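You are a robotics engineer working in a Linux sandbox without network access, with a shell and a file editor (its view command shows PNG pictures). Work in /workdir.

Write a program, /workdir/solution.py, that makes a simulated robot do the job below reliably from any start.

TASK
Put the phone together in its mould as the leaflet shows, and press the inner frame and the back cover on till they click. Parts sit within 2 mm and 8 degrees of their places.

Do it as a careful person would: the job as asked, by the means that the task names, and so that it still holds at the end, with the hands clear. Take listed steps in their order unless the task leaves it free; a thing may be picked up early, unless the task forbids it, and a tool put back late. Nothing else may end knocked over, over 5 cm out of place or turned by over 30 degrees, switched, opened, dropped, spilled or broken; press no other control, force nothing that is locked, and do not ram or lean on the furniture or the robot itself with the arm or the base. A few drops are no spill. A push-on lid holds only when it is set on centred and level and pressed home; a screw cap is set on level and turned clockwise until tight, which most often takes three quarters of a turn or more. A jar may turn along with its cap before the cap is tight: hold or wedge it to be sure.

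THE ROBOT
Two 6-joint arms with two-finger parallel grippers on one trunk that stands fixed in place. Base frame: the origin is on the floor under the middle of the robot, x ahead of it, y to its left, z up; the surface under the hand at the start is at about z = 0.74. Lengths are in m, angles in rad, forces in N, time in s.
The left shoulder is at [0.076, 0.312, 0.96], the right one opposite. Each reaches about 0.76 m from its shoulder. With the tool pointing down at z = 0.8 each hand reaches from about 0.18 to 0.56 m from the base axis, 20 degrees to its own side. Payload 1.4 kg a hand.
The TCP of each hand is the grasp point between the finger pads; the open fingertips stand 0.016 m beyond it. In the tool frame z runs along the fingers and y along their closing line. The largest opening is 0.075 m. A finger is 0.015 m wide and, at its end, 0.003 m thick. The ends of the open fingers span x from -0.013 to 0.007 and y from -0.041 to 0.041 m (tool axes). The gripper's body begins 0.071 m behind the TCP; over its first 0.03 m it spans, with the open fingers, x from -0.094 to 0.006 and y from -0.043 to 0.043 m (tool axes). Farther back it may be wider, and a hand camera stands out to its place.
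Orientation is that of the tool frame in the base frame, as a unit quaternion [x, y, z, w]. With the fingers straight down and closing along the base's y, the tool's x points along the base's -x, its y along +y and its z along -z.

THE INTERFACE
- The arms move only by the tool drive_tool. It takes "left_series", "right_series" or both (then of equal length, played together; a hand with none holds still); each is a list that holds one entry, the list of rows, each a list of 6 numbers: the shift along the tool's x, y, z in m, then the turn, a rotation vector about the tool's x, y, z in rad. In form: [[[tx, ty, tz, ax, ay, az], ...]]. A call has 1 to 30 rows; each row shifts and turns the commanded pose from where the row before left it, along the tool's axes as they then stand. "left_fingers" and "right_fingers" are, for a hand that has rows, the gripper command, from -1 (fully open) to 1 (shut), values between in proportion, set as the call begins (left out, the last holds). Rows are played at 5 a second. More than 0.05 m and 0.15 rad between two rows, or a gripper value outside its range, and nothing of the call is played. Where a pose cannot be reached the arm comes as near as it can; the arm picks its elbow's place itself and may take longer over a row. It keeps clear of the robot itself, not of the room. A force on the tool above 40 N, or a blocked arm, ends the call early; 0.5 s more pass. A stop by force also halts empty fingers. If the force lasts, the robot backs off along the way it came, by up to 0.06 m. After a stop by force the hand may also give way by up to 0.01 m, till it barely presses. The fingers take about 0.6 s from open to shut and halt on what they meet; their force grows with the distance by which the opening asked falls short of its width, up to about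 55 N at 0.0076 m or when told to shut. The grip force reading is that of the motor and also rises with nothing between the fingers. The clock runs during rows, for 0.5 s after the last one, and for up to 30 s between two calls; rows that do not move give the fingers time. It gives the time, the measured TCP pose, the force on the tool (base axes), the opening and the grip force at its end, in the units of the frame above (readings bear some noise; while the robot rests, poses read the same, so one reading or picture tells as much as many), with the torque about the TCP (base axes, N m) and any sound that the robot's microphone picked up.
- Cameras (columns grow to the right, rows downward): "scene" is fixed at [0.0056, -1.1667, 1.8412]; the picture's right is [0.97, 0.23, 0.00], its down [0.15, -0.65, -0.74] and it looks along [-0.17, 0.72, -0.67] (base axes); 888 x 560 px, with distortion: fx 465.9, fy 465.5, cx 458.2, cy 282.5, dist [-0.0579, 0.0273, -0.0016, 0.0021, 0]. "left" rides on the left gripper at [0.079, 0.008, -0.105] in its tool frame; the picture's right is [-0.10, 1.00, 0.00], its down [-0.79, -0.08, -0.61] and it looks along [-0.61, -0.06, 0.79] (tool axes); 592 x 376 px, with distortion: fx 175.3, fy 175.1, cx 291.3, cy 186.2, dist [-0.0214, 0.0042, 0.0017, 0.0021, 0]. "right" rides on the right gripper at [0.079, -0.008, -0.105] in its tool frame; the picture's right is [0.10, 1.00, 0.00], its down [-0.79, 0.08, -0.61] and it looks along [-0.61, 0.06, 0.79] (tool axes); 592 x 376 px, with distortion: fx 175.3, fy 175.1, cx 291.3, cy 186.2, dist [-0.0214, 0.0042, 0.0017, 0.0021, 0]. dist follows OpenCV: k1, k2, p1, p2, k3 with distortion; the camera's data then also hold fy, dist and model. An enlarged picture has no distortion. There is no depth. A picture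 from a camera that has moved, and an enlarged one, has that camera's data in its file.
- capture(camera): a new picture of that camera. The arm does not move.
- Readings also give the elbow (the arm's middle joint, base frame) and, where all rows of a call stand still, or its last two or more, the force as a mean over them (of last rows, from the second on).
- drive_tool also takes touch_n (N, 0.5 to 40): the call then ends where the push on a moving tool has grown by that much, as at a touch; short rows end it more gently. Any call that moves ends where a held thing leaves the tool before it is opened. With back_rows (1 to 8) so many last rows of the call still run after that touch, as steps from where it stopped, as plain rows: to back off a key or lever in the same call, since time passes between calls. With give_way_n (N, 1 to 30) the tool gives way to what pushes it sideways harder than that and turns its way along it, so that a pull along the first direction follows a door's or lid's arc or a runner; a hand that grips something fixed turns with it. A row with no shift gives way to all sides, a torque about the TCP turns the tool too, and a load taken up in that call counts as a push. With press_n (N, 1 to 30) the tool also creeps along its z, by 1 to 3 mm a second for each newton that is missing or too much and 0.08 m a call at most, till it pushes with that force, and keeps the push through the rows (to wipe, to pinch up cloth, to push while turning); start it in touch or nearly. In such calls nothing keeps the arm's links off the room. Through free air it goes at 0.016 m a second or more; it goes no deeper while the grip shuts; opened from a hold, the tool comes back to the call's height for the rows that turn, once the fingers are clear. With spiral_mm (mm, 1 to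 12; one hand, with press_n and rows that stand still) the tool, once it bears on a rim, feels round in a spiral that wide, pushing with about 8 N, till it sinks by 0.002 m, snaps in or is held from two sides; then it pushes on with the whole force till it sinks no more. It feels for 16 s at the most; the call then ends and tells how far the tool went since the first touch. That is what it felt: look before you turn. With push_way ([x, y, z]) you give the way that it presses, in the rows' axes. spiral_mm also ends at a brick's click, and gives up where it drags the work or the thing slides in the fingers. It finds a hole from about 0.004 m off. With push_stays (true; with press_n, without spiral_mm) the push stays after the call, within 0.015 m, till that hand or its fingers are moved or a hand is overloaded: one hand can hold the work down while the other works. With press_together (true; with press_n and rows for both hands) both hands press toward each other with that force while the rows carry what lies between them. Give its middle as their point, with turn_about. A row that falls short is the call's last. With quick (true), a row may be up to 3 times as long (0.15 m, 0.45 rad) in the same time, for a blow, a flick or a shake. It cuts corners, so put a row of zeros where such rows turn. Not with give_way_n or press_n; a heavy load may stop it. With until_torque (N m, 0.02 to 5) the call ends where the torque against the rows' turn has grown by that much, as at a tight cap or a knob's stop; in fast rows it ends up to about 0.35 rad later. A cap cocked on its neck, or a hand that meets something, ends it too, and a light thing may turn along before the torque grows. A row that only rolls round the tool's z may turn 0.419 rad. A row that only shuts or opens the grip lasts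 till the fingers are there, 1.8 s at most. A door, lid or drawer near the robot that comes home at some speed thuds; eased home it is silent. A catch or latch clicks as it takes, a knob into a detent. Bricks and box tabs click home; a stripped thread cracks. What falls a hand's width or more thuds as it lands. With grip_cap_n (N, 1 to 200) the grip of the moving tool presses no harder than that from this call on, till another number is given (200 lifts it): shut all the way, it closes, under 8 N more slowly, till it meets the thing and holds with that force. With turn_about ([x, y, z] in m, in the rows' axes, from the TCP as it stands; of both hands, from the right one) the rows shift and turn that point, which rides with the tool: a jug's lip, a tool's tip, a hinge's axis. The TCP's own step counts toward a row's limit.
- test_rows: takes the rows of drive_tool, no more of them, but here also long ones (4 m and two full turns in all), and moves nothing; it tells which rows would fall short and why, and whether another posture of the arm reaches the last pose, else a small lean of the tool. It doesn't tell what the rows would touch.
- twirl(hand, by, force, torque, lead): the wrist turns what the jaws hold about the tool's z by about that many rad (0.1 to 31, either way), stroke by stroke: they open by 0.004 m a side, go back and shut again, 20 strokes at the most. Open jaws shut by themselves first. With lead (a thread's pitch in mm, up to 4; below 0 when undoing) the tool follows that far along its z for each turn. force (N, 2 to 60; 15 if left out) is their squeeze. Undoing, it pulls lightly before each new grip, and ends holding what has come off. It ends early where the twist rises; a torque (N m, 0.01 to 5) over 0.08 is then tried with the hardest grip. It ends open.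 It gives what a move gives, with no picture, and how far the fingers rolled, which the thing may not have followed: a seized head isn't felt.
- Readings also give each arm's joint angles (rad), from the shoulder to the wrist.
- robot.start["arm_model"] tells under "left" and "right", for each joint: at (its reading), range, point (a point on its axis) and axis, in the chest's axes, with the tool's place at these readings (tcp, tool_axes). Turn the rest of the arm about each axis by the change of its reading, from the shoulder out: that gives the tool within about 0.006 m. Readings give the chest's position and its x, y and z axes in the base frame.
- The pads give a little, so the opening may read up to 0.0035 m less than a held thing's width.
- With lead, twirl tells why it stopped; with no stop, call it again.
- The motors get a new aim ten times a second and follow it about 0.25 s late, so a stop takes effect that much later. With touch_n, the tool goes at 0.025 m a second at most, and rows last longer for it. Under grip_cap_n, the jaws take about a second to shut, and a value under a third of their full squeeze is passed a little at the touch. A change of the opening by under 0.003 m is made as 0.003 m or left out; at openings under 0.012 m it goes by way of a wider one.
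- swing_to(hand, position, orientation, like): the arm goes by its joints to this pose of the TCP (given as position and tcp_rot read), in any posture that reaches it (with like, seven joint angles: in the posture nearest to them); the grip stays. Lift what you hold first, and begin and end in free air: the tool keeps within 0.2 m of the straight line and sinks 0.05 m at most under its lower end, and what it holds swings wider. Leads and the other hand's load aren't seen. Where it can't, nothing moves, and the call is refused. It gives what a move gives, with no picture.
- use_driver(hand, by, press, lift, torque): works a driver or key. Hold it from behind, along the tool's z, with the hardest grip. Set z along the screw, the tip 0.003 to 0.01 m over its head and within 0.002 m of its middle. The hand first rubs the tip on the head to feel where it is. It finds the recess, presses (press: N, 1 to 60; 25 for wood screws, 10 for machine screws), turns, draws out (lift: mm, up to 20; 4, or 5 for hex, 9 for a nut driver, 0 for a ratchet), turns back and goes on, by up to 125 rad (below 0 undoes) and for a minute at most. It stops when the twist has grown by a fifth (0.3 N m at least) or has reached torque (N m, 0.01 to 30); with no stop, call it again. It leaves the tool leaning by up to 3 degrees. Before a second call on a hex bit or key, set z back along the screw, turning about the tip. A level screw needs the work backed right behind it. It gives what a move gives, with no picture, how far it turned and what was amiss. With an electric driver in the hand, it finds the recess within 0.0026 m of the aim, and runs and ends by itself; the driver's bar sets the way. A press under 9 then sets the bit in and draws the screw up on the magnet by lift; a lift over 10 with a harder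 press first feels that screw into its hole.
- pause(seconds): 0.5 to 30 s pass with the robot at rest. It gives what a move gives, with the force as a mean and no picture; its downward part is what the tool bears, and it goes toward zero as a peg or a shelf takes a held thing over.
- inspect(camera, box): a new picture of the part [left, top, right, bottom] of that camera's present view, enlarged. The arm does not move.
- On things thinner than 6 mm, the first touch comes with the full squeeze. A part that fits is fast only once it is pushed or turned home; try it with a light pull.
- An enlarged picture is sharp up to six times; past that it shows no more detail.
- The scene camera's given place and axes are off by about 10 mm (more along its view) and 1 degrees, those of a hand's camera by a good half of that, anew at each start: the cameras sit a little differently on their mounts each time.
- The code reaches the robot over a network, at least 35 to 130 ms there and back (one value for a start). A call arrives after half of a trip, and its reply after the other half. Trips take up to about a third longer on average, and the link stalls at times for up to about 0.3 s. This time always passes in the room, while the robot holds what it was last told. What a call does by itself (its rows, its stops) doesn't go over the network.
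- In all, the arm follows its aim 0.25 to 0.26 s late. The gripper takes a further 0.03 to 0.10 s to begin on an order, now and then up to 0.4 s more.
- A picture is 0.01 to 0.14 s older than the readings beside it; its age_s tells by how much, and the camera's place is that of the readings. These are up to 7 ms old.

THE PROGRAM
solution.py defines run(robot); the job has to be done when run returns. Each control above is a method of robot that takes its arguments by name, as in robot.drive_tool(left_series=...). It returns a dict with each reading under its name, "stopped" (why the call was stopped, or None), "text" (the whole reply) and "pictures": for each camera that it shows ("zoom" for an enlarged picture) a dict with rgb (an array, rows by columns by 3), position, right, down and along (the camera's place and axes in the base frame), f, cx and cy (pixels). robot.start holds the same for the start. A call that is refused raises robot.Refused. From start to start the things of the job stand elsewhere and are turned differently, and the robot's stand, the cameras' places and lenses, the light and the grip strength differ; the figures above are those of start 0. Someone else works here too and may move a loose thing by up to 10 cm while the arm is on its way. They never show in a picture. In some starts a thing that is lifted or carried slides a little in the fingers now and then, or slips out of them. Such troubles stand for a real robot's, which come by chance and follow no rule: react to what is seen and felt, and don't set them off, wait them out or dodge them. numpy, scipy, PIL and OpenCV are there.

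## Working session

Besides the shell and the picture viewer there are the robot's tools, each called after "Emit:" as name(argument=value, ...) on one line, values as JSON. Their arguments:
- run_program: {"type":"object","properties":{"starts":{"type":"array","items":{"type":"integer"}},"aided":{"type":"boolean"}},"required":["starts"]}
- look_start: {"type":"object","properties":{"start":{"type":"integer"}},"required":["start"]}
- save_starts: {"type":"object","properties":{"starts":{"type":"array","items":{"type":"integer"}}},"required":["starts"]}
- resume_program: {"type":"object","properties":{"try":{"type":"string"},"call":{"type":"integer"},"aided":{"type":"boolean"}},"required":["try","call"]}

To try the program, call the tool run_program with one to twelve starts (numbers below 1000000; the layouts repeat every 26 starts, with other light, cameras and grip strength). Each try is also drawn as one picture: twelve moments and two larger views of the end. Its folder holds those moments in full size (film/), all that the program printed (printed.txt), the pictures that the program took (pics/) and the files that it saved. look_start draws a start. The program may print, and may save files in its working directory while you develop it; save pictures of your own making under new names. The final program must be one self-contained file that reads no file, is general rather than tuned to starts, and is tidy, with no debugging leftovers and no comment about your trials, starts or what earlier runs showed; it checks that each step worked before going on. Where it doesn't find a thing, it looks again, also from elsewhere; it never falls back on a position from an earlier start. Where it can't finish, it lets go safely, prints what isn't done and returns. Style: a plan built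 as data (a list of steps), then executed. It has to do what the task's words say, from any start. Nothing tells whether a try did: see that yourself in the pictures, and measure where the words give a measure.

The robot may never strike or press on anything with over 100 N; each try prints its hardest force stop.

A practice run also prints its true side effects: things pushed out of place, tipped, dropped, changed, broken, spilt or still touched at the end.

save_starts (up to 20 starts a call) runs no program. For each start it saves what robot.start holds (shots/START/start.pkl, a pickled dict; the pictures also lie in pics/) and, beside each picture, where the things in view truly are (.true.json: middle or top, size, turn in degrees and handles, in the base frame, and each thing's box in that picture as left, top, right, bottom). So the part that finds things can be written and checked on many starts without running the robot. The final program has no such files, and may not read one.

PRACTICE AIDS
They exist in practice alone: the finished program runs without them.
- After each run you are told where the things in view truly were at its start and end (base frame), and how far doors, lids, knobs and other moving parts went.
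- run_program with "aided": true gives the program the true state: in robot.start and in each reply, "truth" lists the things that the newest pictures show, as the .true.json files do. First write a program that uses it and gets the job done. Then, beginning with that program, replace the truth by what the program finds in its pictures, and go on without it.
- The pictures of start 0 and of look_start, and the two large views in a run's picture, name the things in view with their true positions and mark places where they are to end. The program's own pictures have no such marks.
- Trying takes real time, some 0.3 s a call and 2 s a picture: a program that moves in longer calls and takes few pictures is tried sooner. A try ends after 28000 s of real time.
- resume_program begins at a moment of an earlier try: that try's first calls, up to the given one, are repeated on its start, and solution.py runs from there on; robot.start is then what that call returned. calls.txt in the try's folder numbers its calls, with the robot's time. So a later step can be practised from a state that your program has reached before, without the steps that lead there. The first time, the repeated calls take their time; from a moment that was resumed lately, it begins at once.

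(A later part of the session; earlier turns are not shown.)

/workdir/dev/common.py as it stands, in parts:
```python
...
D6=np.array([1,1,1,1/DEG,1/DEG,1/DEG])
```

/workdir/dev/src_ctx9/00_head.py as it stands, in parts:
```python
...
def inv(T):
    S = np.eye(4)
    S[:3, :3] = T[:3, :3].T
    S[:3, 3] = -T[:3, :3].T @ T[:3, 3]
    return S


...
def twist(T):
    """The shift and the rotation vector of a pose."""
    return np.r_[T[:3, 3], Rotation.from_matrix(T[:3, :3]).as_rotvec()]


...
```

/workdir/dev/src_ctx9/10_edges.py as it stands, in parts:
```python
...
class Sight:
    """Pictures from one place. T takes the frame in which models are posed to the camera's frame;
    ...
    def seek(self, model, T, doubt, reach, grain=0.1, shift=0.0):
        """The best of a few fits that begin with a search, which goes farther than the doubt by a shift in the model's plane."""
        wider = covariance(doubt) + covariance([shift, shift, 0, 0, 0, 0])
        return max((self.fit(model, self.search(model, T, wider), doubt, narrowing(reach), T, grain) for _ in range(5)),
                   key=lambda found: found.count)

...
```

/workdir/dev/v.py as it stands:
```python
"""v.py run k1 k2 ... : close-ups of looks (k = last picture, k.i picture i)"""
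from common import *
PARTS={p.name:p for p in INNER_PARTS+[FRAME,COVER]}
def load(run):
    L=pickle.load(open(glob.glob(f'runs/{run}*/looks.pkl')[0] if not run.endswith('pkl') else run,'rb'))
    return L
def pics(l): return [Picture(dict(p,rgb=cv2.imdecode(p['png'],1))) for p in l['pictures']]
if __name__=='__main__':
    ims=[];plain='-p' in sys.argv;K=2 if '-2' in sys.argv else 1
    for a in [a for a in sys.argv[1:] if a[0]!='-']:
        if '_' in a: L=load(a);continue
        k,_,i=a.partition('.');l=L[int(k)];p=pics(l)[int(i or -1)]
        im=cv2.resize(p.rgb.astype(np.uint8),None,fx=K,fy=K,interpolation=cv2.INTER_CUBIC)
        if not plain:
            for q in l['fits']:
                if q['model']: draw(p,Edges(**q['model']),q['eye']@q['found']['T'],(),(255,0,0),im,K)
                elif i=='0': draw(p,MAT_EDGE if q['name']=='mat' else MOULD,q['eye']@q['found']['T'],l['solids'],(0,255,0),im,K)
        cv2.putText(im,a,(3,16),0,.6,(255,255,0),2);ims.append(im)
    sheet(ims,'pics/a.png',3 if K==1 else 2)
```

```bash
cd /workdir && n=$(grep -n "STATE battery" runs/049_start176/log.txt | head -1 | cut -d: -f1); cut -c1-210 runs/049_start176/log.txt | sed -n "$n,\$p" | grep -v AIM
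```

```text
STATE battery 407
PICK battery left spot [-0.00 -5.60 0.45 0.00 0.00 90.00] roll/pitch [  0. -33.] elbows (0.86 1.64) cost 15.03 cpu 15.83 c 407
  L82l t672 c410 tip [ 4.7 86.  21.2] d [ 3.3 -0.4  1.4] all 0.83/118 mat 1.00/24 mou 0.86/102 bat 0.88/190 [0.03 88.17 -3.20 0.00 0.00 3.16] 
  L83l t678 c415 tip [-0.1 86.6  4.3] d [0.5 0.1 0.1] all 0.68/89 !mat 0.33/5 mou 0.74/86 bat 0.82/178 [0.05 88.20 -3.20 0.00 0.00 3.14] 
  L84l t708 c427 tip [ 0.8 86.9  1.7] d [ 0.7 -0.2 -0.4] !all 0.56/73 !all 0.56/73 all 0.56/73 !mat 0.43/6 mou 0.70/82 bat 0.80/172 [0.08 88.23 -3.20 0.00 0.00 3.12] 
  HOPS 11 first [-0.7 -0.4 -0.9] rms [0.5 0.9 1.8] bias [-0.1 -0.1 -0.2  0.  -0.1 -0. ]
  CLOSED at [-0.16 -0.63 0.60 -0.10 0.00 -0.21] opening 68.80 of 70 kick [ 0.  -0.1 -0. ]
  L85l t711 c431 tip [ 0.7 86.9  2. ] d [-0.2  0.1  0.3] !all 0.56/90 !all 0.56/90 all 0.57/91 !mat 0.14/6 mou 0.74/86 bat 0.82/166 [0.77 88.28 -2.96 -0.05 -0.33 2.99] 
     held 0.99/98 68.80 [-0.12 0.01 0.02 -0.02 -0.08 -0.02] to seat [8.90 108.21 -4.96 -0.05 -0.33 2.90]
  IN HAND [-0.16 0.18 0.68 0.23 -0.06 -0.08]
  L86l t718 c435 tip [ -9.7 -22.2  17.3] d [-0.9  0.3 -2.1] mou 0.82/312 mat 0.72/33 
     held 1.00/99 68.80 [-0.10 0.01 -0.01 -0.02 -0.06 -0.02] to seat [-1.60 -0.92 10.34 -0.53 0.33 0.12]
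  L87l t724 c440 tip [ -9.3 -23.2  11.5] d [ 0.7 -0.7 -0.4] mou 0.79/263 mat 1.00/48 
     held 1.00/99 68.80 [-0.11 0.01 0.00 -0.02 -0.07 -0.02] to seat [-1.14 -1.83 4.55 -0.59 0.33 -0.12]
  L88l t743 c448 tip [ -8.7 -21.    9.1] d [-0.4  0.8  0.4] mou 0.73/216 !mat 0.00/0 
     held 1.00/99 68.80 [-0.12 0.01 0.01 -0.02 -0.08 -0.02] to seat [-0.59 0.49 2.14 0.11 -0.03 0.16]
  L89l t746 c451 tip [ -8.5 -22.2   9.3] d [-0.1 -0.3 -0.2] mou 0.76/226 !mat 0.02/1 
     held 0.99/98 68.80 [-0.12 0.01 0.01 -0.02 -0.01 -0.02] to seat [-0.51 -0.80 2.37 -0.13 0.04 -0.09]
  L90l t756 c456 tip [ -7.5 -20.9   9.7] d [-0.7  0.5  0.2] mou 0.83/265 !mat 0.00/0 
     held 1.00/99 68.80 [-0.12 0.01 0.02 -0.02 0.01 -0.02] to seat [0.44 0.47 2.75 -0.01 -0.25 -0.17]
  HOPS 11 first [-1.9 -1.1 -1.5] rms [0.6 0.8 0.7] bias [-0.  -0.2 -0.  -0.4  0.  -0. ]
  RELEASE battery [0.44 0.47 2.75 -0.01 -0.25 -0.17] spare 8 c 456
     kick [-0.6  0.2 -0.2]
  L91l t760 c460 tip [ -7.2 -20.8  19.7] d [ 0.6 -0.1  0.2] mou 0.75/279 !mat 0.44/22 bat 0.99/98 [-7.74 -19.76 2.67 0.49 0.22 0.48] 
  L92l t763 c463 tip [52.2 17.1 23.4] d [-0.8  0.9  0.2] !mou 0.60/266 mou 0.60/266 mat 1.00/50 bat 1.00/99 [-7.73 -19.70 2.60 0.04 0.12 0.22] 
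  OFFSET battery [-0.06 -0.09 0.60 0.04 0.12 0.01] sd z 0.15 c 463
STATE check 463
  L93l t767 c466 tip [ 59.9 -16.4  48.4] d [-0.8 -1.2  0.6] mou 0.63/270 !mat 0.00/0 
     check logic board 1.00/116 [-0.67 -0.42 0.00 0.15 -0.11 -0.22]
     check large camera 0.52/44 [-0.53 -0.58 -0.00 0.01 -0.02 -0.14]
STATE large camera 466
  L94l t770 c469 tip [71.4 11.8 30.2] d [ 0.7 -0.9 -0.3] mou 0.70/235 !mat 0.21/24 lar 0.94/79 [63.46 1.61 1.91 0.46 -1.47 -0.07] 
  L95l t773 c472 tip [10.3 46.6 27.5] d [-0.2  1.3  0.4] mou 0.77/284 !mat 0.17/10 lar 0.87/73 [63.24 1.35 2.28 -0.11 -1.08 0.05] 
  OFFSET large camera [-0.53 -0.41 0.28 -0.12 -1.08 -0.30] sd z 0.22 c 472
     check small camera 0.75/60 [-0.32 -0.26 -0.00 0.02 -0.02 0.00]
     check earpiece 1.00/50 [-0.70 -0.50 -0.00 0.03 -0.05 0.02]
     check selfie camera 0.79/60 [-0.33 -0.22 -0.00 0.01 -0.02 0.16]
STATE check 472
  L96l t776 c475 tip [-40.4 -16.4  44.1] d [0.8 0.  0.7] mou 0.64/266 !mat 1.00/5 
     check charging board 0.78/42 [-0.51 -0.08 -0.00 -0.02 0.02 1.22]
     check motor 0.91/58 [-0.70 -0.39 -0.00 -0.04 0.01 0.00]
     check loudspeaker 1.00/60 [-0.26 -0.34 0.00 0.03 -0.04 0.01]
     check battery 0.98/88 [0.24 0.17 0.01 -0.01 -0.13 0.07]
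STATE nudge 475
  L97l t779 c478 tip [-48.1 -21.6  33.5] d [ 0.1  0.  -0. ] mou 0.70/253 !mat 0.00/0 lou 1.00/60 [-58.64 -41.77 1.78 -0.51 -0.04 0.37] 
  L98l t782 c481 tip [ 10.6 -56.1  32.3] d [-0.7  0.8 -0.6] mou 0.76/340 !mat 0.60/12 lou 1.00/60 [-58.75 -41.84 2.10 -0.32 0.16 0.41] 
  OFFSET loudspeaker [-0.28 -0.28 0.10 -0.32 0.16 0.05] sd z 0.22 c 481
  L99l t788 c484 tip [-51.9 -42.8  20.3] d [-0.6  0.2  0. ] mou 0.72/248 mat 0.75/39 
  L100l t794 c488 tip [-52.6 -42.9  11.9] d [-0.1  0.5  0.2] mou 0.70/227 mat 0.79/38 
  L101l t797 c490 tip [-51.5 -41.6  10. ] d [-0.3 -0.2  0. ] mou 0.69/224 mat 0.89/42 
  HOPS 2 first [-0.8 -1.6 -1.4] rms [0.6 0.5 0.9] bias [-0.  -0.1 -0.  -0.1 -0.  -0. ]
  PUSH clicks 0 calls 3 tip [-43.8 -29.2  16.5]
  L102l t808 c498 tip [-44.6 -30.6  18.3] d [ 0.3 -0.5 -0.1] mou 0.75/329 mat 1.00/30 lou 1.00/60 [-57.79 -40.58 1.93 -0.30 -0.23 0.26] 
  L103l t811 c501 tip [-11.6 -92.3  18. ] d [-1.4  0.3 -0.4] mou 0.77/314 !mat 0.35/30 lou 1.00/60 [-57.81 -40.58 1.99 -0.52 -0.09 0.31] 
  OFFSET loudspeaker [0.63 0.75 -0.01 -0.52 -0.08 -0.07] sd z 0.18 c 501
STATE inner frame 501
PICK inner frame left spot [-45.00 0.00 0.80 0.00 0.00 180.00] roll/pitch [-4. -0.] elbows (0.81 1.44) cost 16.87 cpu 10.33 c 501
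  L104l t831 c505 tip [-187.5   86.9   22.3] d [5.7 1.  3.3] all 0.99/261 mat 1.00/154 mou 0.94/16 rul 1.00/16 inn 0.99/264 [-148.02 84.60 -3.20 0.00 0.00 0.00] 
  L105l t837 c510 tip [-192.8   85.2    3. ] d [-0.2  1.1  1.5] all 0.93/224 mat 0.90/117 inn 0.99/247 [-147.99 84.58 -3.20 0.00 0.00 0.01] 
  L106l t859 c519 tip [-193.5   86.5   -2.8] d [-0.7  1.7  1.5] all 0.91/208 mat 0.90/111 inn 0.94/220 [-147.96 84.55 -3.20 0.00 0.00 -0.00] 
  L107l t862 c522 tip [-193.7   81.7   -6.8] d [-0.5 -2.2 -2.1] !all 0.05/47 !mat 0.11/28 all 0.77/175 mat 0.99/125 inn 0.95/218 [-147.83 84.59 -3.20 0.00 0.00 0.21] 
  L108l t867 c525 tip [-192.3   85.9   -4.2] d [0.4 0.9 0.8] all 0.86/196 mat 0.91/113 inn 0.96/232 [-147.75 84.55 -3.20 0.00 0.00 0.22] 
  L109l t870 c528 tip [-192.3   83.6   -5.2] d [ 0.3 -0.4 -0.5] all 0.93/212 mat 0.95/118 inn 0.95/230 [-147.71 84.55 -3.20 0.00 0.00 0.27] 
  HOPS 11 first [ 0.4 -0.5  2.3] rms [0.5 1.2 1. ] bias [-0.   0.1 -0.1 -0.2 -0.   0. ]
  CLOSED at [-0.40 0.76 -0.45 0.07 0.11 -0.27] opening 67.20 of 68 kick [-0.2  1.4  1.1]
  L110l t874 c532 tip [-192.2   84.7   -4.3] d [ 0.3 -0.3 -0.1] mat 1.00/125 mat 1.00/126 inn 0.97/221 [-147.64 84.66 -3.21 0.12 -0.13 0.28] 
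     held 1.00/117 67.20 [0.00 0.01 0.00 0.01 0.03 -0.01] to seat [-147.18 105.08 -6.71 0.12 -0.13 -0.10]
  IN HAND [-0.45 -0.22 0.59 0.02 0.06 -0.28]
  L111l t880 c536 tip [-47.7 -19.9  16.2] d [-3.2  0.3 -2.3] mou 1.00/102 mat 0.86/74 
     held 1.00/118 67.20 [-0.04 0.01 -0.08 0.01 -0.05 -0.00] to seat [-3.35 -0.04 13.48 -0.58 0.29 0.45]
  L112l t886 c541 tip [-45.2 -20.5   9.6] d [-0.3 -0.2 -0. ] mou 0.97/105 mat 0.76/63 
     held 1.00/118 67.20 [-0.01 0.00 -0.02 -0.00 0.05 0.00] to seat [-1.03 -1.12 6.88 -0.29 0.28 -0.04]
  L113l t893 c545 tip [-43.1 -19.5   7.9] d [ 1.6 -0.3 -0.4] mou 0.94/147 !mat 0.67/55 
     held 1.00/117 67.20 [0.01 -0.00 -0.02 -0.00 0.48 -0.01] to seat [1.32 -0.02 5.53 0.14 -0.16 -0.11]
  L114l t902 c550 tip [-44.7 -19.3   7.2] d [-0.  -0.2 -0.2] mou 0.90/142 !mat 0.68/56 
     held 1.00/117 67.20 [0.03 0.00 -0.06 0.00 0.46 0.00] to seat [-0.22 0.32 4.45 -0.07 0.27 0.18]
  HOPS 6 first [-0.5 -0.8 -1.8] rms [0.9 1.  0.5] bias [-0.1 -0.2  0.1 -0.4 -0.2 -0.1]
  RELEASE inner frame [-0.22 0.32 4.45 -0.07 0.27 0.18] spare 8 c 550
     kick [-0.2 -0.2 -0.3]
  L115l t906 c554 tip [-45.1 -20.   19.2] d [-0.9  0.8  0.6] mou 0.87/158 mat 0.84/70 inn 1.00/120 [0.56 -19.73 5.25 0.06 -0.23 0.24] 
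  L116l t910 c557 tip [-43.1  50.8  22. ] d [ 1.4 -0.5  0.4] mou 0.96/173 !mat 0.58/29 inn 1.00/93 [0.52 -19.69 4.94 0.10 -0.04 0.28] 
  OFFSET inner frame [0.45 -0.06 1.44 0.10 -0.04 -0.01] sd z 0.18 c 557
STATE press inner frame 557
  L117l t919 c561 tip [  3.3 -17.5  21.1] d [-2.9  1.  -1.5] mou 0.90/208 mat 0.71/67 
  L118l t925 c565 tip [  7.2 -20.5  16.7] d [ 0.3 -0.4 -0.4] mou 0.93/221 !mat 0.70/67 
  L119l t928 c567 tip [  7.5 -19.9  11.1] d [ 0.6 -0.6  0.1] mou 0.96/223 mat 1.00/93 
  HOPS 2 first [-0.2 -0.5  0.9] rms [0.3 0.2 1.3] bias [-0.   0.  -0.  -0.1 -0.  -0. ]
  HEARD snap c 570
  PUSH clicks 1 calls 3 tip [  7.4 -20.3   9.9]
STATE back cover 572
PICK back cover right spot [53.50 17.50 1.70 0.00 0.00 90.00] roll/pitch [ -0. -27.] elbows (0.89 1.20) cost 16.76 cpu 11.00 c 572
  L120r t963 c578 tip [200.7 106.2  22.8] d [-0.7  0.7  2.6] all 0.81/265 mat 0.98/160 mou 0.82/27 bac 0.76/195 [147.77 85.13 -3.20 0.00 0.00 -0.30] MOULD MOVED 1.0
  L121r t970 c583 tip [201.2 104.8   5.6] d [-0.5 -0.   0.2] all 0.94/112 mat 1.00/104 mou 0.68/12 !bac 0.67/171 [147.75 85.30 -3.32 -0.00 0.00 -0.29] bac 0.78/197 [147.62 85.60 -3.20 0.00 0.00 -0.23] 
  L122r t980 c588 tip [202.1 106.7   1.9] d [0.7 0.  0.2] all 0.89/101 mat 0.91/90 !bac 0.73/184 [147.72 85.67 -3.45 -0.05 0.05 -0.25] bac 0.76/190 [147.56 85.73 -3.20 0.00 0.00 -0.17] 
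  HOPS 4 first [ 0.4 -1.1 -0.4] rms [0.7 0.5 1.3] bias [-0.   0.1  0.  -0.2 -0.1 -0.1]
  CLOSED at [-0.03 -0.93 0.18 0.02 -0.00 -0.27] opening 34.90 of 36 kick [-0.5  0.2 -0.1]
  L123r t984 c592 tip [201.2 106.9   1.6] d [-0.3  0.1 -0.1] all 0.67/108 mat 0.67/100 !mou 0.69/9 bac 0.97/227 [147.61 85.80 -3.02 -0.83 0.32 -0.36] 
     held 0.98/229 34.90 [0.10 -0.00 -0.20 0.03 0.11 0.01] to seat [148.65 105.29 -10.52 -0.83 0.32 -0.62]
  IN HAND [0.33 0.06 0.28 0.04 -0.83 0.01]
  L124r t991 c596 tip [56.2  1.  14.4] d [ 2.7  0.1 -3.6] mou 0.86/170 mat 0.94/115 
     held 0.96/225 34.90 [0.09 0.01 -0.36 -0.04 0.16 0.05] to seat [3.52 -0.78 1.61 -0.43 -0.27 0.19]
  L125r t997 c601 tip [52.7 -0.1 19.2] d [-0.8 -0.3  0. ] mou 0.79/162 mat 0.95/119 
     held 1.00/234 34.90 [-0.04 0.00 -0.16 -0.01 0.01 0.04] to seat [-0.10 -1.81 6.32 -0.26 -0.24 0.09]
  L126r t1001 c604 tip [53.2  1.7 14.7] d [ 0.  -0.   0.1] mou 0.67/166 mat 0.94/118 
     held 0.98/230 34.90 [-0.12 0.01 -0.02 -0.05 0.03 0.09] to seat [0.24 0.06 2.08 -0.07 0.06 0.05]
  HOPS 2 first [ 0.7 -1.4 -0.1] rms [0.3 0.2 0.6] bias [ 0.  -0.   0.1 -0.3  0.  -0. ]
  RELEASE back cover [0.24 0.06 2.08 -0.07 0.06 0.05] spare 8 c 604
     kick [-0.2  0.2  0. ]
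  L127r t1006 c609 tip [53.5  1.2 16.9] d [ 0.5  0.1 -0. ] mou 0.67/171 mat 0.95/122 bac 0.98/239 [-0.40 -19.54 8.64 -0.62 -0.00 -0.17] 
  L128r t1013 c614 tip [-16.5   2.2  18.9] d [0.3 1.2 0.1] mou 0.72/186 mat 0.98/133 bac 0.93/233 [-0.31 -19.64 8.67 -0.65 -0.04 -0.21] 
  OFFSET back cover [0.21 0.14 1.17 -0.65 -0.04 -0.16] sd z 0.09 c 614
STATE press back cover 614
  L129l t1029 c619 tip [ -1.5 -13.6  19.8] d [ 1.  -0.4  0.2] mou 0.87/279 mat 0.92/49 
  L130l t1034 c623 tip [ -1.1 -14.3  16.6] d [ 0.5 -0.2  0.1] mou 0.92/291 mat 0.90/55 
  L131l t1038 c625 tip [ -0.3 -12.7  13.4] d [ 0.3 -0.2  0.3] mou 0.92/294 mat 0.92/77 
  HOPS 2 first [-1.1 -1.3 -1.1] rms [0.2 0.3 0.5] bias [ 0.   0.  -0.3  0.1  0.   0.1]
  HEARD snap c 629
  PUSH clicks 2 calls 4 tip [  1.  -12.   11.5]
END calls 633 cpu 165.95
```

```bash
cd /workdir && cat > dev/pf.py <<'E'
"""pf.py run part k...: fits a part near its seat in these looks"""
from common import *
from v import load,pics
L=load(sys.argv[1]);part={p.name:p for p in PARTS}[sys.argv[2]]
for k in sys.argv[3:]:
    l=L[int(k)];S=Sight(pics(l),inv(l['tool']@l['mount']),l['solids'])
    T=l['mould']@part.seat
    f=max((S.seek(part.marks,T,[2,2,.7,.02,.02,.03],.8) for _ in range(2)),key=lambda f:f.count)
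    print(k,'%.2f/%d'%(f.share,f.count),twist(inv(T)@f.T)*D6,np.sqrt(np.diag(f.doubt))*D6)
E
python3 dev/pf.py 049_start176 battery 91 92 93 94 95 96 97 98 99 100 101 102 103 115 116 117 118 119; python3 dev/v.py 049_start176 92.0 96.0 98.0 103.0 116.0 119.0 -2 -p
```

```text
91 0.99/98 [-0.08  0.18  0.63  0.53  0.2   0.3 ] [0.14 0.46 0.31 0.42 0.26 0.28]
92 1.00/99 [-0.06  0.06  0.5   0.19 -0.1  -0.2 ] [0.1  0.3  0.25 0.46 0.29 0.19]
93 0.99/98 [-0.38  0.3   0.27  0.16 -0.25 -0.04] [0.13 0.23 0.45 0.69 0.48 0.23]
94 1.00/99 [-0.69  0.21  0.65  0.23  0.08 -0.04] [0.1  0.18 0.44 0.71 0.57 0.22]
95 0.99/98 [-0.28  0.26  0.22 -0.34 -0.11 -0.12] [0.35 0.06 0.49 0.35 0.42 0.2 ]
96 1.00/90 [-0.14 -0.1   0.5  -0.37 -0.25  0.06] [0.41 0.25 0.6  0.49 0.4  0.28]
97 0.85/63 [-0.03 -0.02  0.42 -0.73 -0.5   0.07] [0.45 0.28 0.62 0.52 0.43 0.32]
98 0.80/80 [ 0.07  0.23  0.47  0.   -0.26  0.14] [0.22 0.41 0.59 0.8  0.53 0.32]
99 1.00/40 [ 0.15  0.31  0.02 -0.16 -0.02  0.4 ] [0.81 0.13 0.63 0.79 0.49 1.12]
100 0.86/38 [ 0.04  5.42  0.03 -0.3  -0.12  0.31] [0.88 0.11 0.63 0.73 0.54 1.05]
101 1.00/25 [ 0.17 -0.    0.03 -0.23 -0.04  0.33] [1.18 2.   0.63 0.84 1.07 1.32]
102 1.00/99 [-0.01  0.67  0.49 -0.75 -0.04 -0.1 ] [0.74 0.1  0.59 0.36 0.37 0.36]
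103 0.88/75 [ 0.25  0.98  0.22 -0.14  0.19  0.44] [0.63 0.28 0.63 0.57 0.42 0.47]
115 1.00/99 [ 0.51  0.65  0.58 -0.35  0.06  0.08] [0.16 0.12 0.51 1.01 0.99 0.19]
116 1.00/99 [ 0.33  0.69  0.33 -1.05 -0.41  0.22] [0.14 0.24 0.52 0.78 0.59 0.18]
117 0.87/86 [ 0.03  0.8   0.32 -0.66 -0.07 -0.09] [0.55 0.18 0.63 0.52 0.5  0.47]
118 0.87/86 [ 0.07  0.79  0.36 -0.78 -0.14 -0.13] [0.54 0.17 0.62 0.49 0.5  0.45]
119 0.95/94 [ 0.12  0.78  0.44 -0.73 -0.11 -0.26] [0.57 0.18 0.62 0.48 0.49 0.45]
```

View /workdir/pics/a.png

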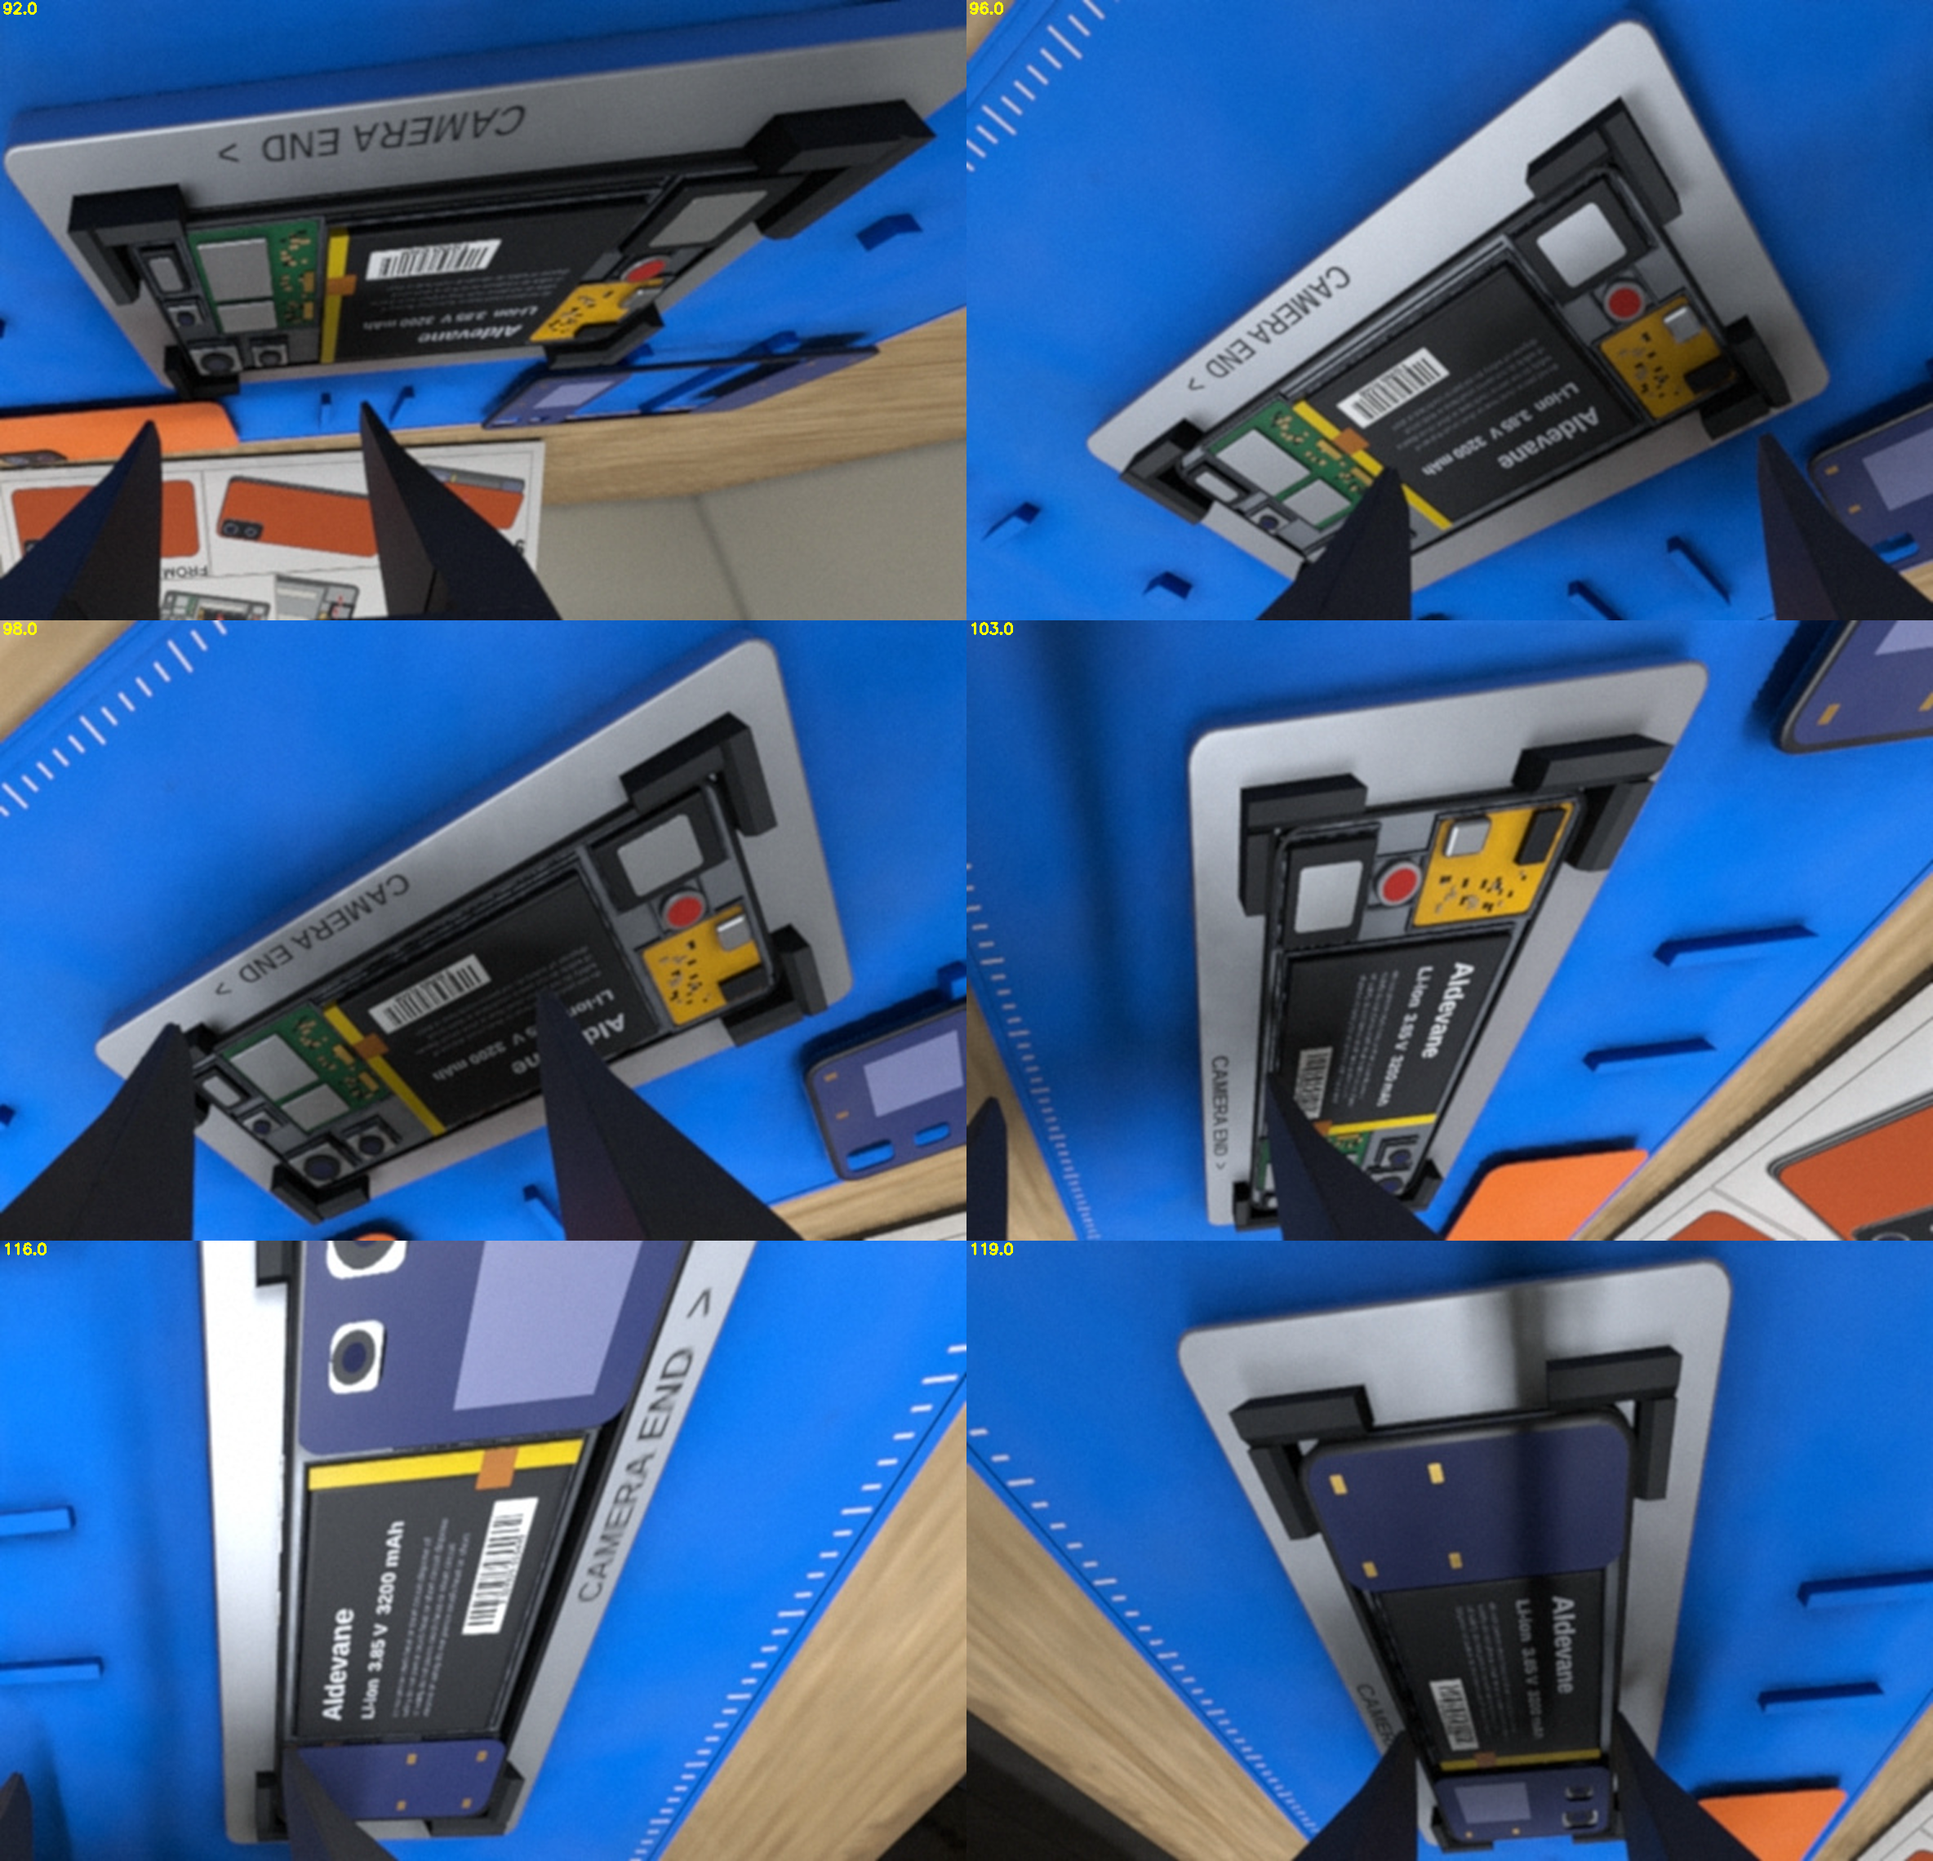

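```bash
cd /workdir && ls runs/049_start176/film; sed -n 565,576p runs/049_start176/calls.txt | cut -c1-250; sed -n 624,635p runs/049_start176/calls.txt | cut -c1-200; python3 dev/v.py 049_start176 120.0 123.0 124.0 125.0 -2 -p
```

```text
00_0s.png
01_71s.png
02_98s.png
03_142s.png
04_200s.png
05_255s.png
06_355s.png
07_445s.png
08_613s.png
09_841s.png
10_933s.png
11_1057s.png
565 924.8 s inspect
566 927.9 s drive_tool
567 928.1 s inspect
568 929.8 s drive_tool
569 931.6 s drive_tool
570 933.5 s drive_tool
571 935.3 s drive_tool
572 937.8 s drive_tool
573 951.9 s drive_tool
574 956.8 s drive_tool
575 962.3 s drive_tool
576 963.4 s drive_tool
624 1037.8 s drive_tool
625 1037.9 s inspect
626 1039.9 s drive_tool
627 1041.8 s drive_tool
628 1043.7 s drive_tool
629 1045.7 s drive_tool
630 1047.5 s drive_tool
631 1049.8 s drive_tool
632 1052.1 s drive_tool
633 1056.8 s drive_tool
```

View /workdir/pics/a.png

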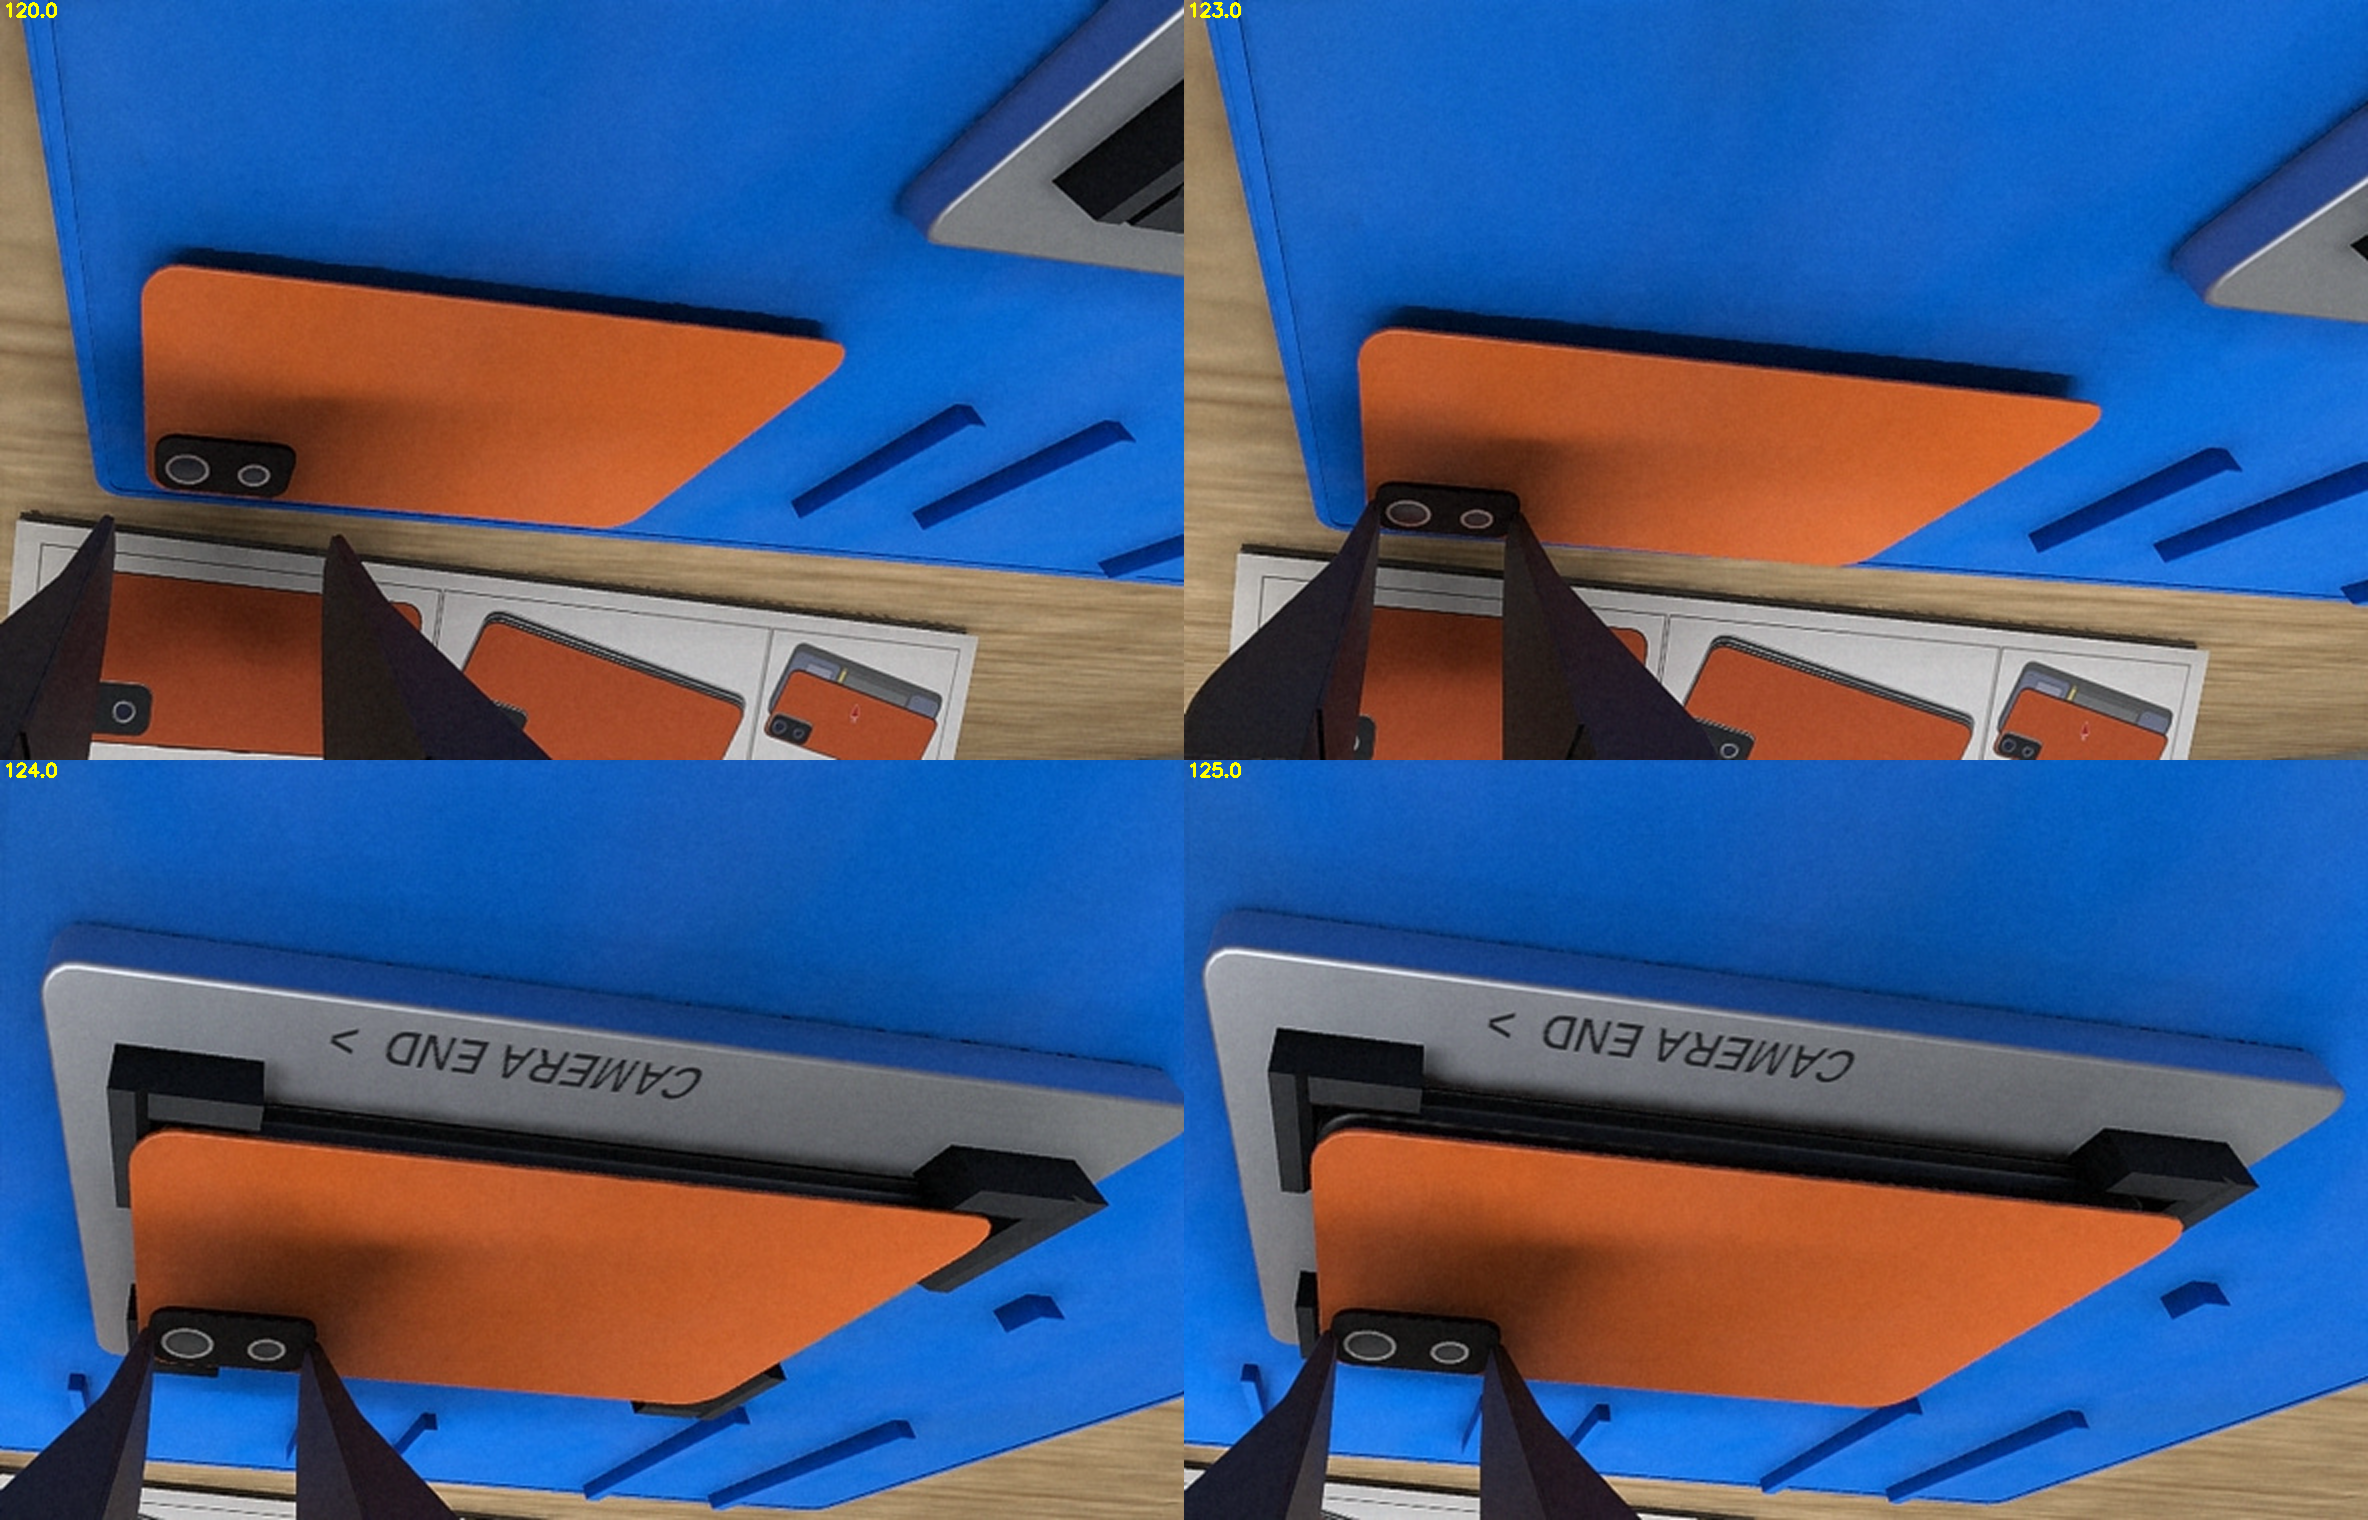

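```bash
cd /workdir && cat > solution.py <<'E'
def run(robot):
    for camera in ("left", "scene"):
        for t in robot.capture(camera=camera).get("truth", []):
            print(camera, t["name"], t["centre"], t["yaw"], t["tilt"], t["foot_top_z"])
E
```

```text
(no output)
```

Emit:
resume_program(try="049_start176", call=569, aided=true)

```text
start 176: the program ran to its end; ended at 932 s after 2 calls; force stops 0; side effects: ph frame is still touched; picture: runs/054_start176/film.png
truly, at the start (base frame, m): green logic board middle [0.438, -0.115, 0.752], turned -87.0 degrees; yellow charging board middle [0.438, 0.175, 0.752], turned -94.0 degrees; large rear camera middle [0.498, -0.105, 0.753], turned -84.0 degrees; earpiece middle [0.413, -0.17, 0.752], turned -94.0 degrees; loudspeaker middle [0.438, 0.235, 0.752], turned -84.0 degrees; slim battery middle [0.601, 0.035, 0.752], turned -87.0 degrees; dark blue inner frame middle [0.598, 0.183, 0.752], turned -90.0 degrees; orange back cover middle [0.598, -0.113, 0.752], turned -90.0 degrees
truly, at the end (base frame, m): green logic board middle [0.482, -0.01, 0.757], turned -90.0 degrees; large rear camera middle [0.514, -0.029, 0.758], turned -90.0 degrees; small rear camera middle [0.515, -0.01, 0.758], turned -90.0 degrees; slim battery middle [0.494, 0.043, 0.757], turned -90.0 degrees; dark blue inner frame middle [0.493, 0.035, 0.76], turned -90.0 degrees; orange back cover middle [0.598, -0.113, 0.752], turned -90.0 degrees; stripped phone chassis middle [0.494, 0.035, 0.755], turned -90.0 degrees; aluminium phone mould middle [0.493, 0.035, 0.753], turned -90.0 degrees; blue parts mat middle [0.513, 0.035, 0.745], turned -90.0 degrees; phone leaflet middle [0.775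, -0.032, 0.873], turned -94.0 degrees
left green logic board [0.482, -0.01, 0.757] -90.0 0 [0.755, 0.759]
left yellow charging board [0.51, 0.094, 0.757] -90.0 0 [0.755, 0.76]
left large rear camera [0.514, -0.029, 0.758] -90.0 0 [0.755, 0.761]
left small rear camera [0.515, -0.01, 0.758] -90.0 0 [0.755, 0.761]
left earpiece [0.472, -0.033, 0.757] -90.0 0 [0.755, 0.759]
left loudspeaker [0.472, 0.093, 0.757] -90.0 0 [0.755, 0.76]
left slim battery [0.494, 0.043, 0.758] -90.0 0 [0.755, 0.76]
left dark blue inner frame [0.493, 0.035, 0.76] -90.0 0 [0.759, 0.762]
left orange back cover [0.598, -0.113, 0.752] -90.0 0 [0.75, 0.753]
left stripped phone chassis [0.494, 0.035, 0.755] -90.0 0 [0.753, 0.758]
left aluminium phone mould [0.493, 0.035, 0.753] -90.0 0 [0.743, 0.763]
left blue parts mat [0.513, 0.035, 0.745] -90.0 0 [0.74, 0.75]
left phone leaflet [0.775, -0.032, 0.873] -94.0 0 [0.74, 1.005]
scene green logic board [0.482, -0.01, 0.757] -90.0 0 [0.755, 0.759]
scene yellow charging board [0.51, 0.094, 0.757] -90.0 0 [0.755, 0.76]
scene large rear camera [0.514, -0.029, 0.758] -90.0 0 [0.755, 0.761]
scene small rear camera [0.515, -0.01, 0.758] -90.0 0 [0.755, 0.761]
scene earpiece [0.472, -0.033, 0.757] -90.0 0 [0.755, 0.759]
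scene loudspeaker [0.472, 0.093, 0.757] -90.0 0 [0.755, 0.76]
scene slim battery [0.494, 0.043, 0.757] -90.0 0 [0.755, 0.76]
scene dark blue inner frame [0.493, 0.035, 0.76] -90.0 0 [0.759, 0.762]
scene orange back cover [0.598, -0.113, 0.752] -90.0 0 [0.75, 0.753]
scene stripped phone chassis [0.494, 0.035, 0.755] -90.0 0 [0.753, 0.758]
scene aluminium phone mould [0.493, 0.035, 0.753] -90.0 0 [0.743, 0.763]
scene blue parts mat [0.513, 0.035, 0.745] -90.0 0 [0.74, 0.75]
scene phone leaflet [0.775, -0.032, 0.873] -94.0 0 [0.74, 1.005]
```

```bash
cd /workdir; cat > solution.py <<'E'
def run(robot):
    for t in robot.capture(camera="scene").get("truth", []):
        print(t["name"], t["centre"], t["yaw"], t["tilt"], t["foot_top_z"])
E
```

```text
(no output)
```

Emit:
resume_program(try="049_start176", call=626, aided=true)

```text
start 176: the program ran to its end; ended at 1040 s after 1 calls; force stops 0; side effects: none; picture: runs/055_start176/film.png
truly, at the start (base frame, m): green logic board middle [0.438, -0.115, 0.752], turned -87.0 degrees; yellow charging board middle [0.438, 0.175, 0.752], turned -94.0 degrees; large rear camera middle [0.498, -0.105, 0.753], turned -84.0 degrees; earpiece middle [0.413, -0.17, 0.752], turned -94.0 degrees; loudspeaker middle [0.438, 0.235, 0.752], turned -84.0 degrees; slim battery middle [0.601, 0.035, 0.752], turned -87.0 degrees; dark blue inner frame middle [0.598, 0.183, 0.752], turned -90.0 degrees; orange back cover middle [0.598, -0.113, 0.752], turned -90.0 degrees
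truly, at the end (base frame, m): green logic board middle [0.482, -0.01, 0.757], turned -90.0 degrees; large rear camera middle [0.514, -0.029, 0.758], turned -90.0 degrees; small rear camera middle [0.514, -0.01, 0.758], turned -90.0 degrees; slim battery middle [0.49, 0.043, 0.759], turned -89.0 degrees; dark blue inner frame middle [0.493, 0.035, 0.759], turned -90.0 degrees; orange back cover middle [0.493, 0.035, 0.764], turned -90.0 degrees; stripped phone chassis middle [0.493, 0.035, 0.755], turned -90.0 degrees; aluminium phone mould middle [0.493, 0.035, 0.753], turned -90.0 degrees; blue parts mat middle [0.513, 0.035, 0.745], turned -90.0 degrees; phone leaflet middle [0.775, -0.032, 0.873], turned -94.0 degrees
green logic board [0.482, -0.01, 0.757] -90.0 0 [0.755, 0.759]
large rear camera [0.514, -0.029, 0.758] -90.0 0 [0.755, 0.761]
small rear camera [0.514, -0.01, 0.758] -90.0 0 [0.755, 0.761]
slim battery [0.49, 0.043, 0.759] -89.0 2 [0.755, 0.762]
dark blue inner frame [0.493, 0.035, 0.759] -90.0 0 [0.758, 0.761]
orange back cover [0.493, 0.035, 0.764] -90.0 0 [0.763, 0.766]
stripped phone chassis [0.493, 0.035, 0.755] -90.0 0 [0.753, 0.758]
aluminium phone mould [0.493, 0.035, 0.753] -90.0 0 [0.743, 0.763]
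blue parts mat [0.513, 0.035, 0.745] -90.0 0 [0.74, 0.75]
phone leaflet [0.775, -0.032, 0.873] -94.0 0 [0.74, 1.005]
```

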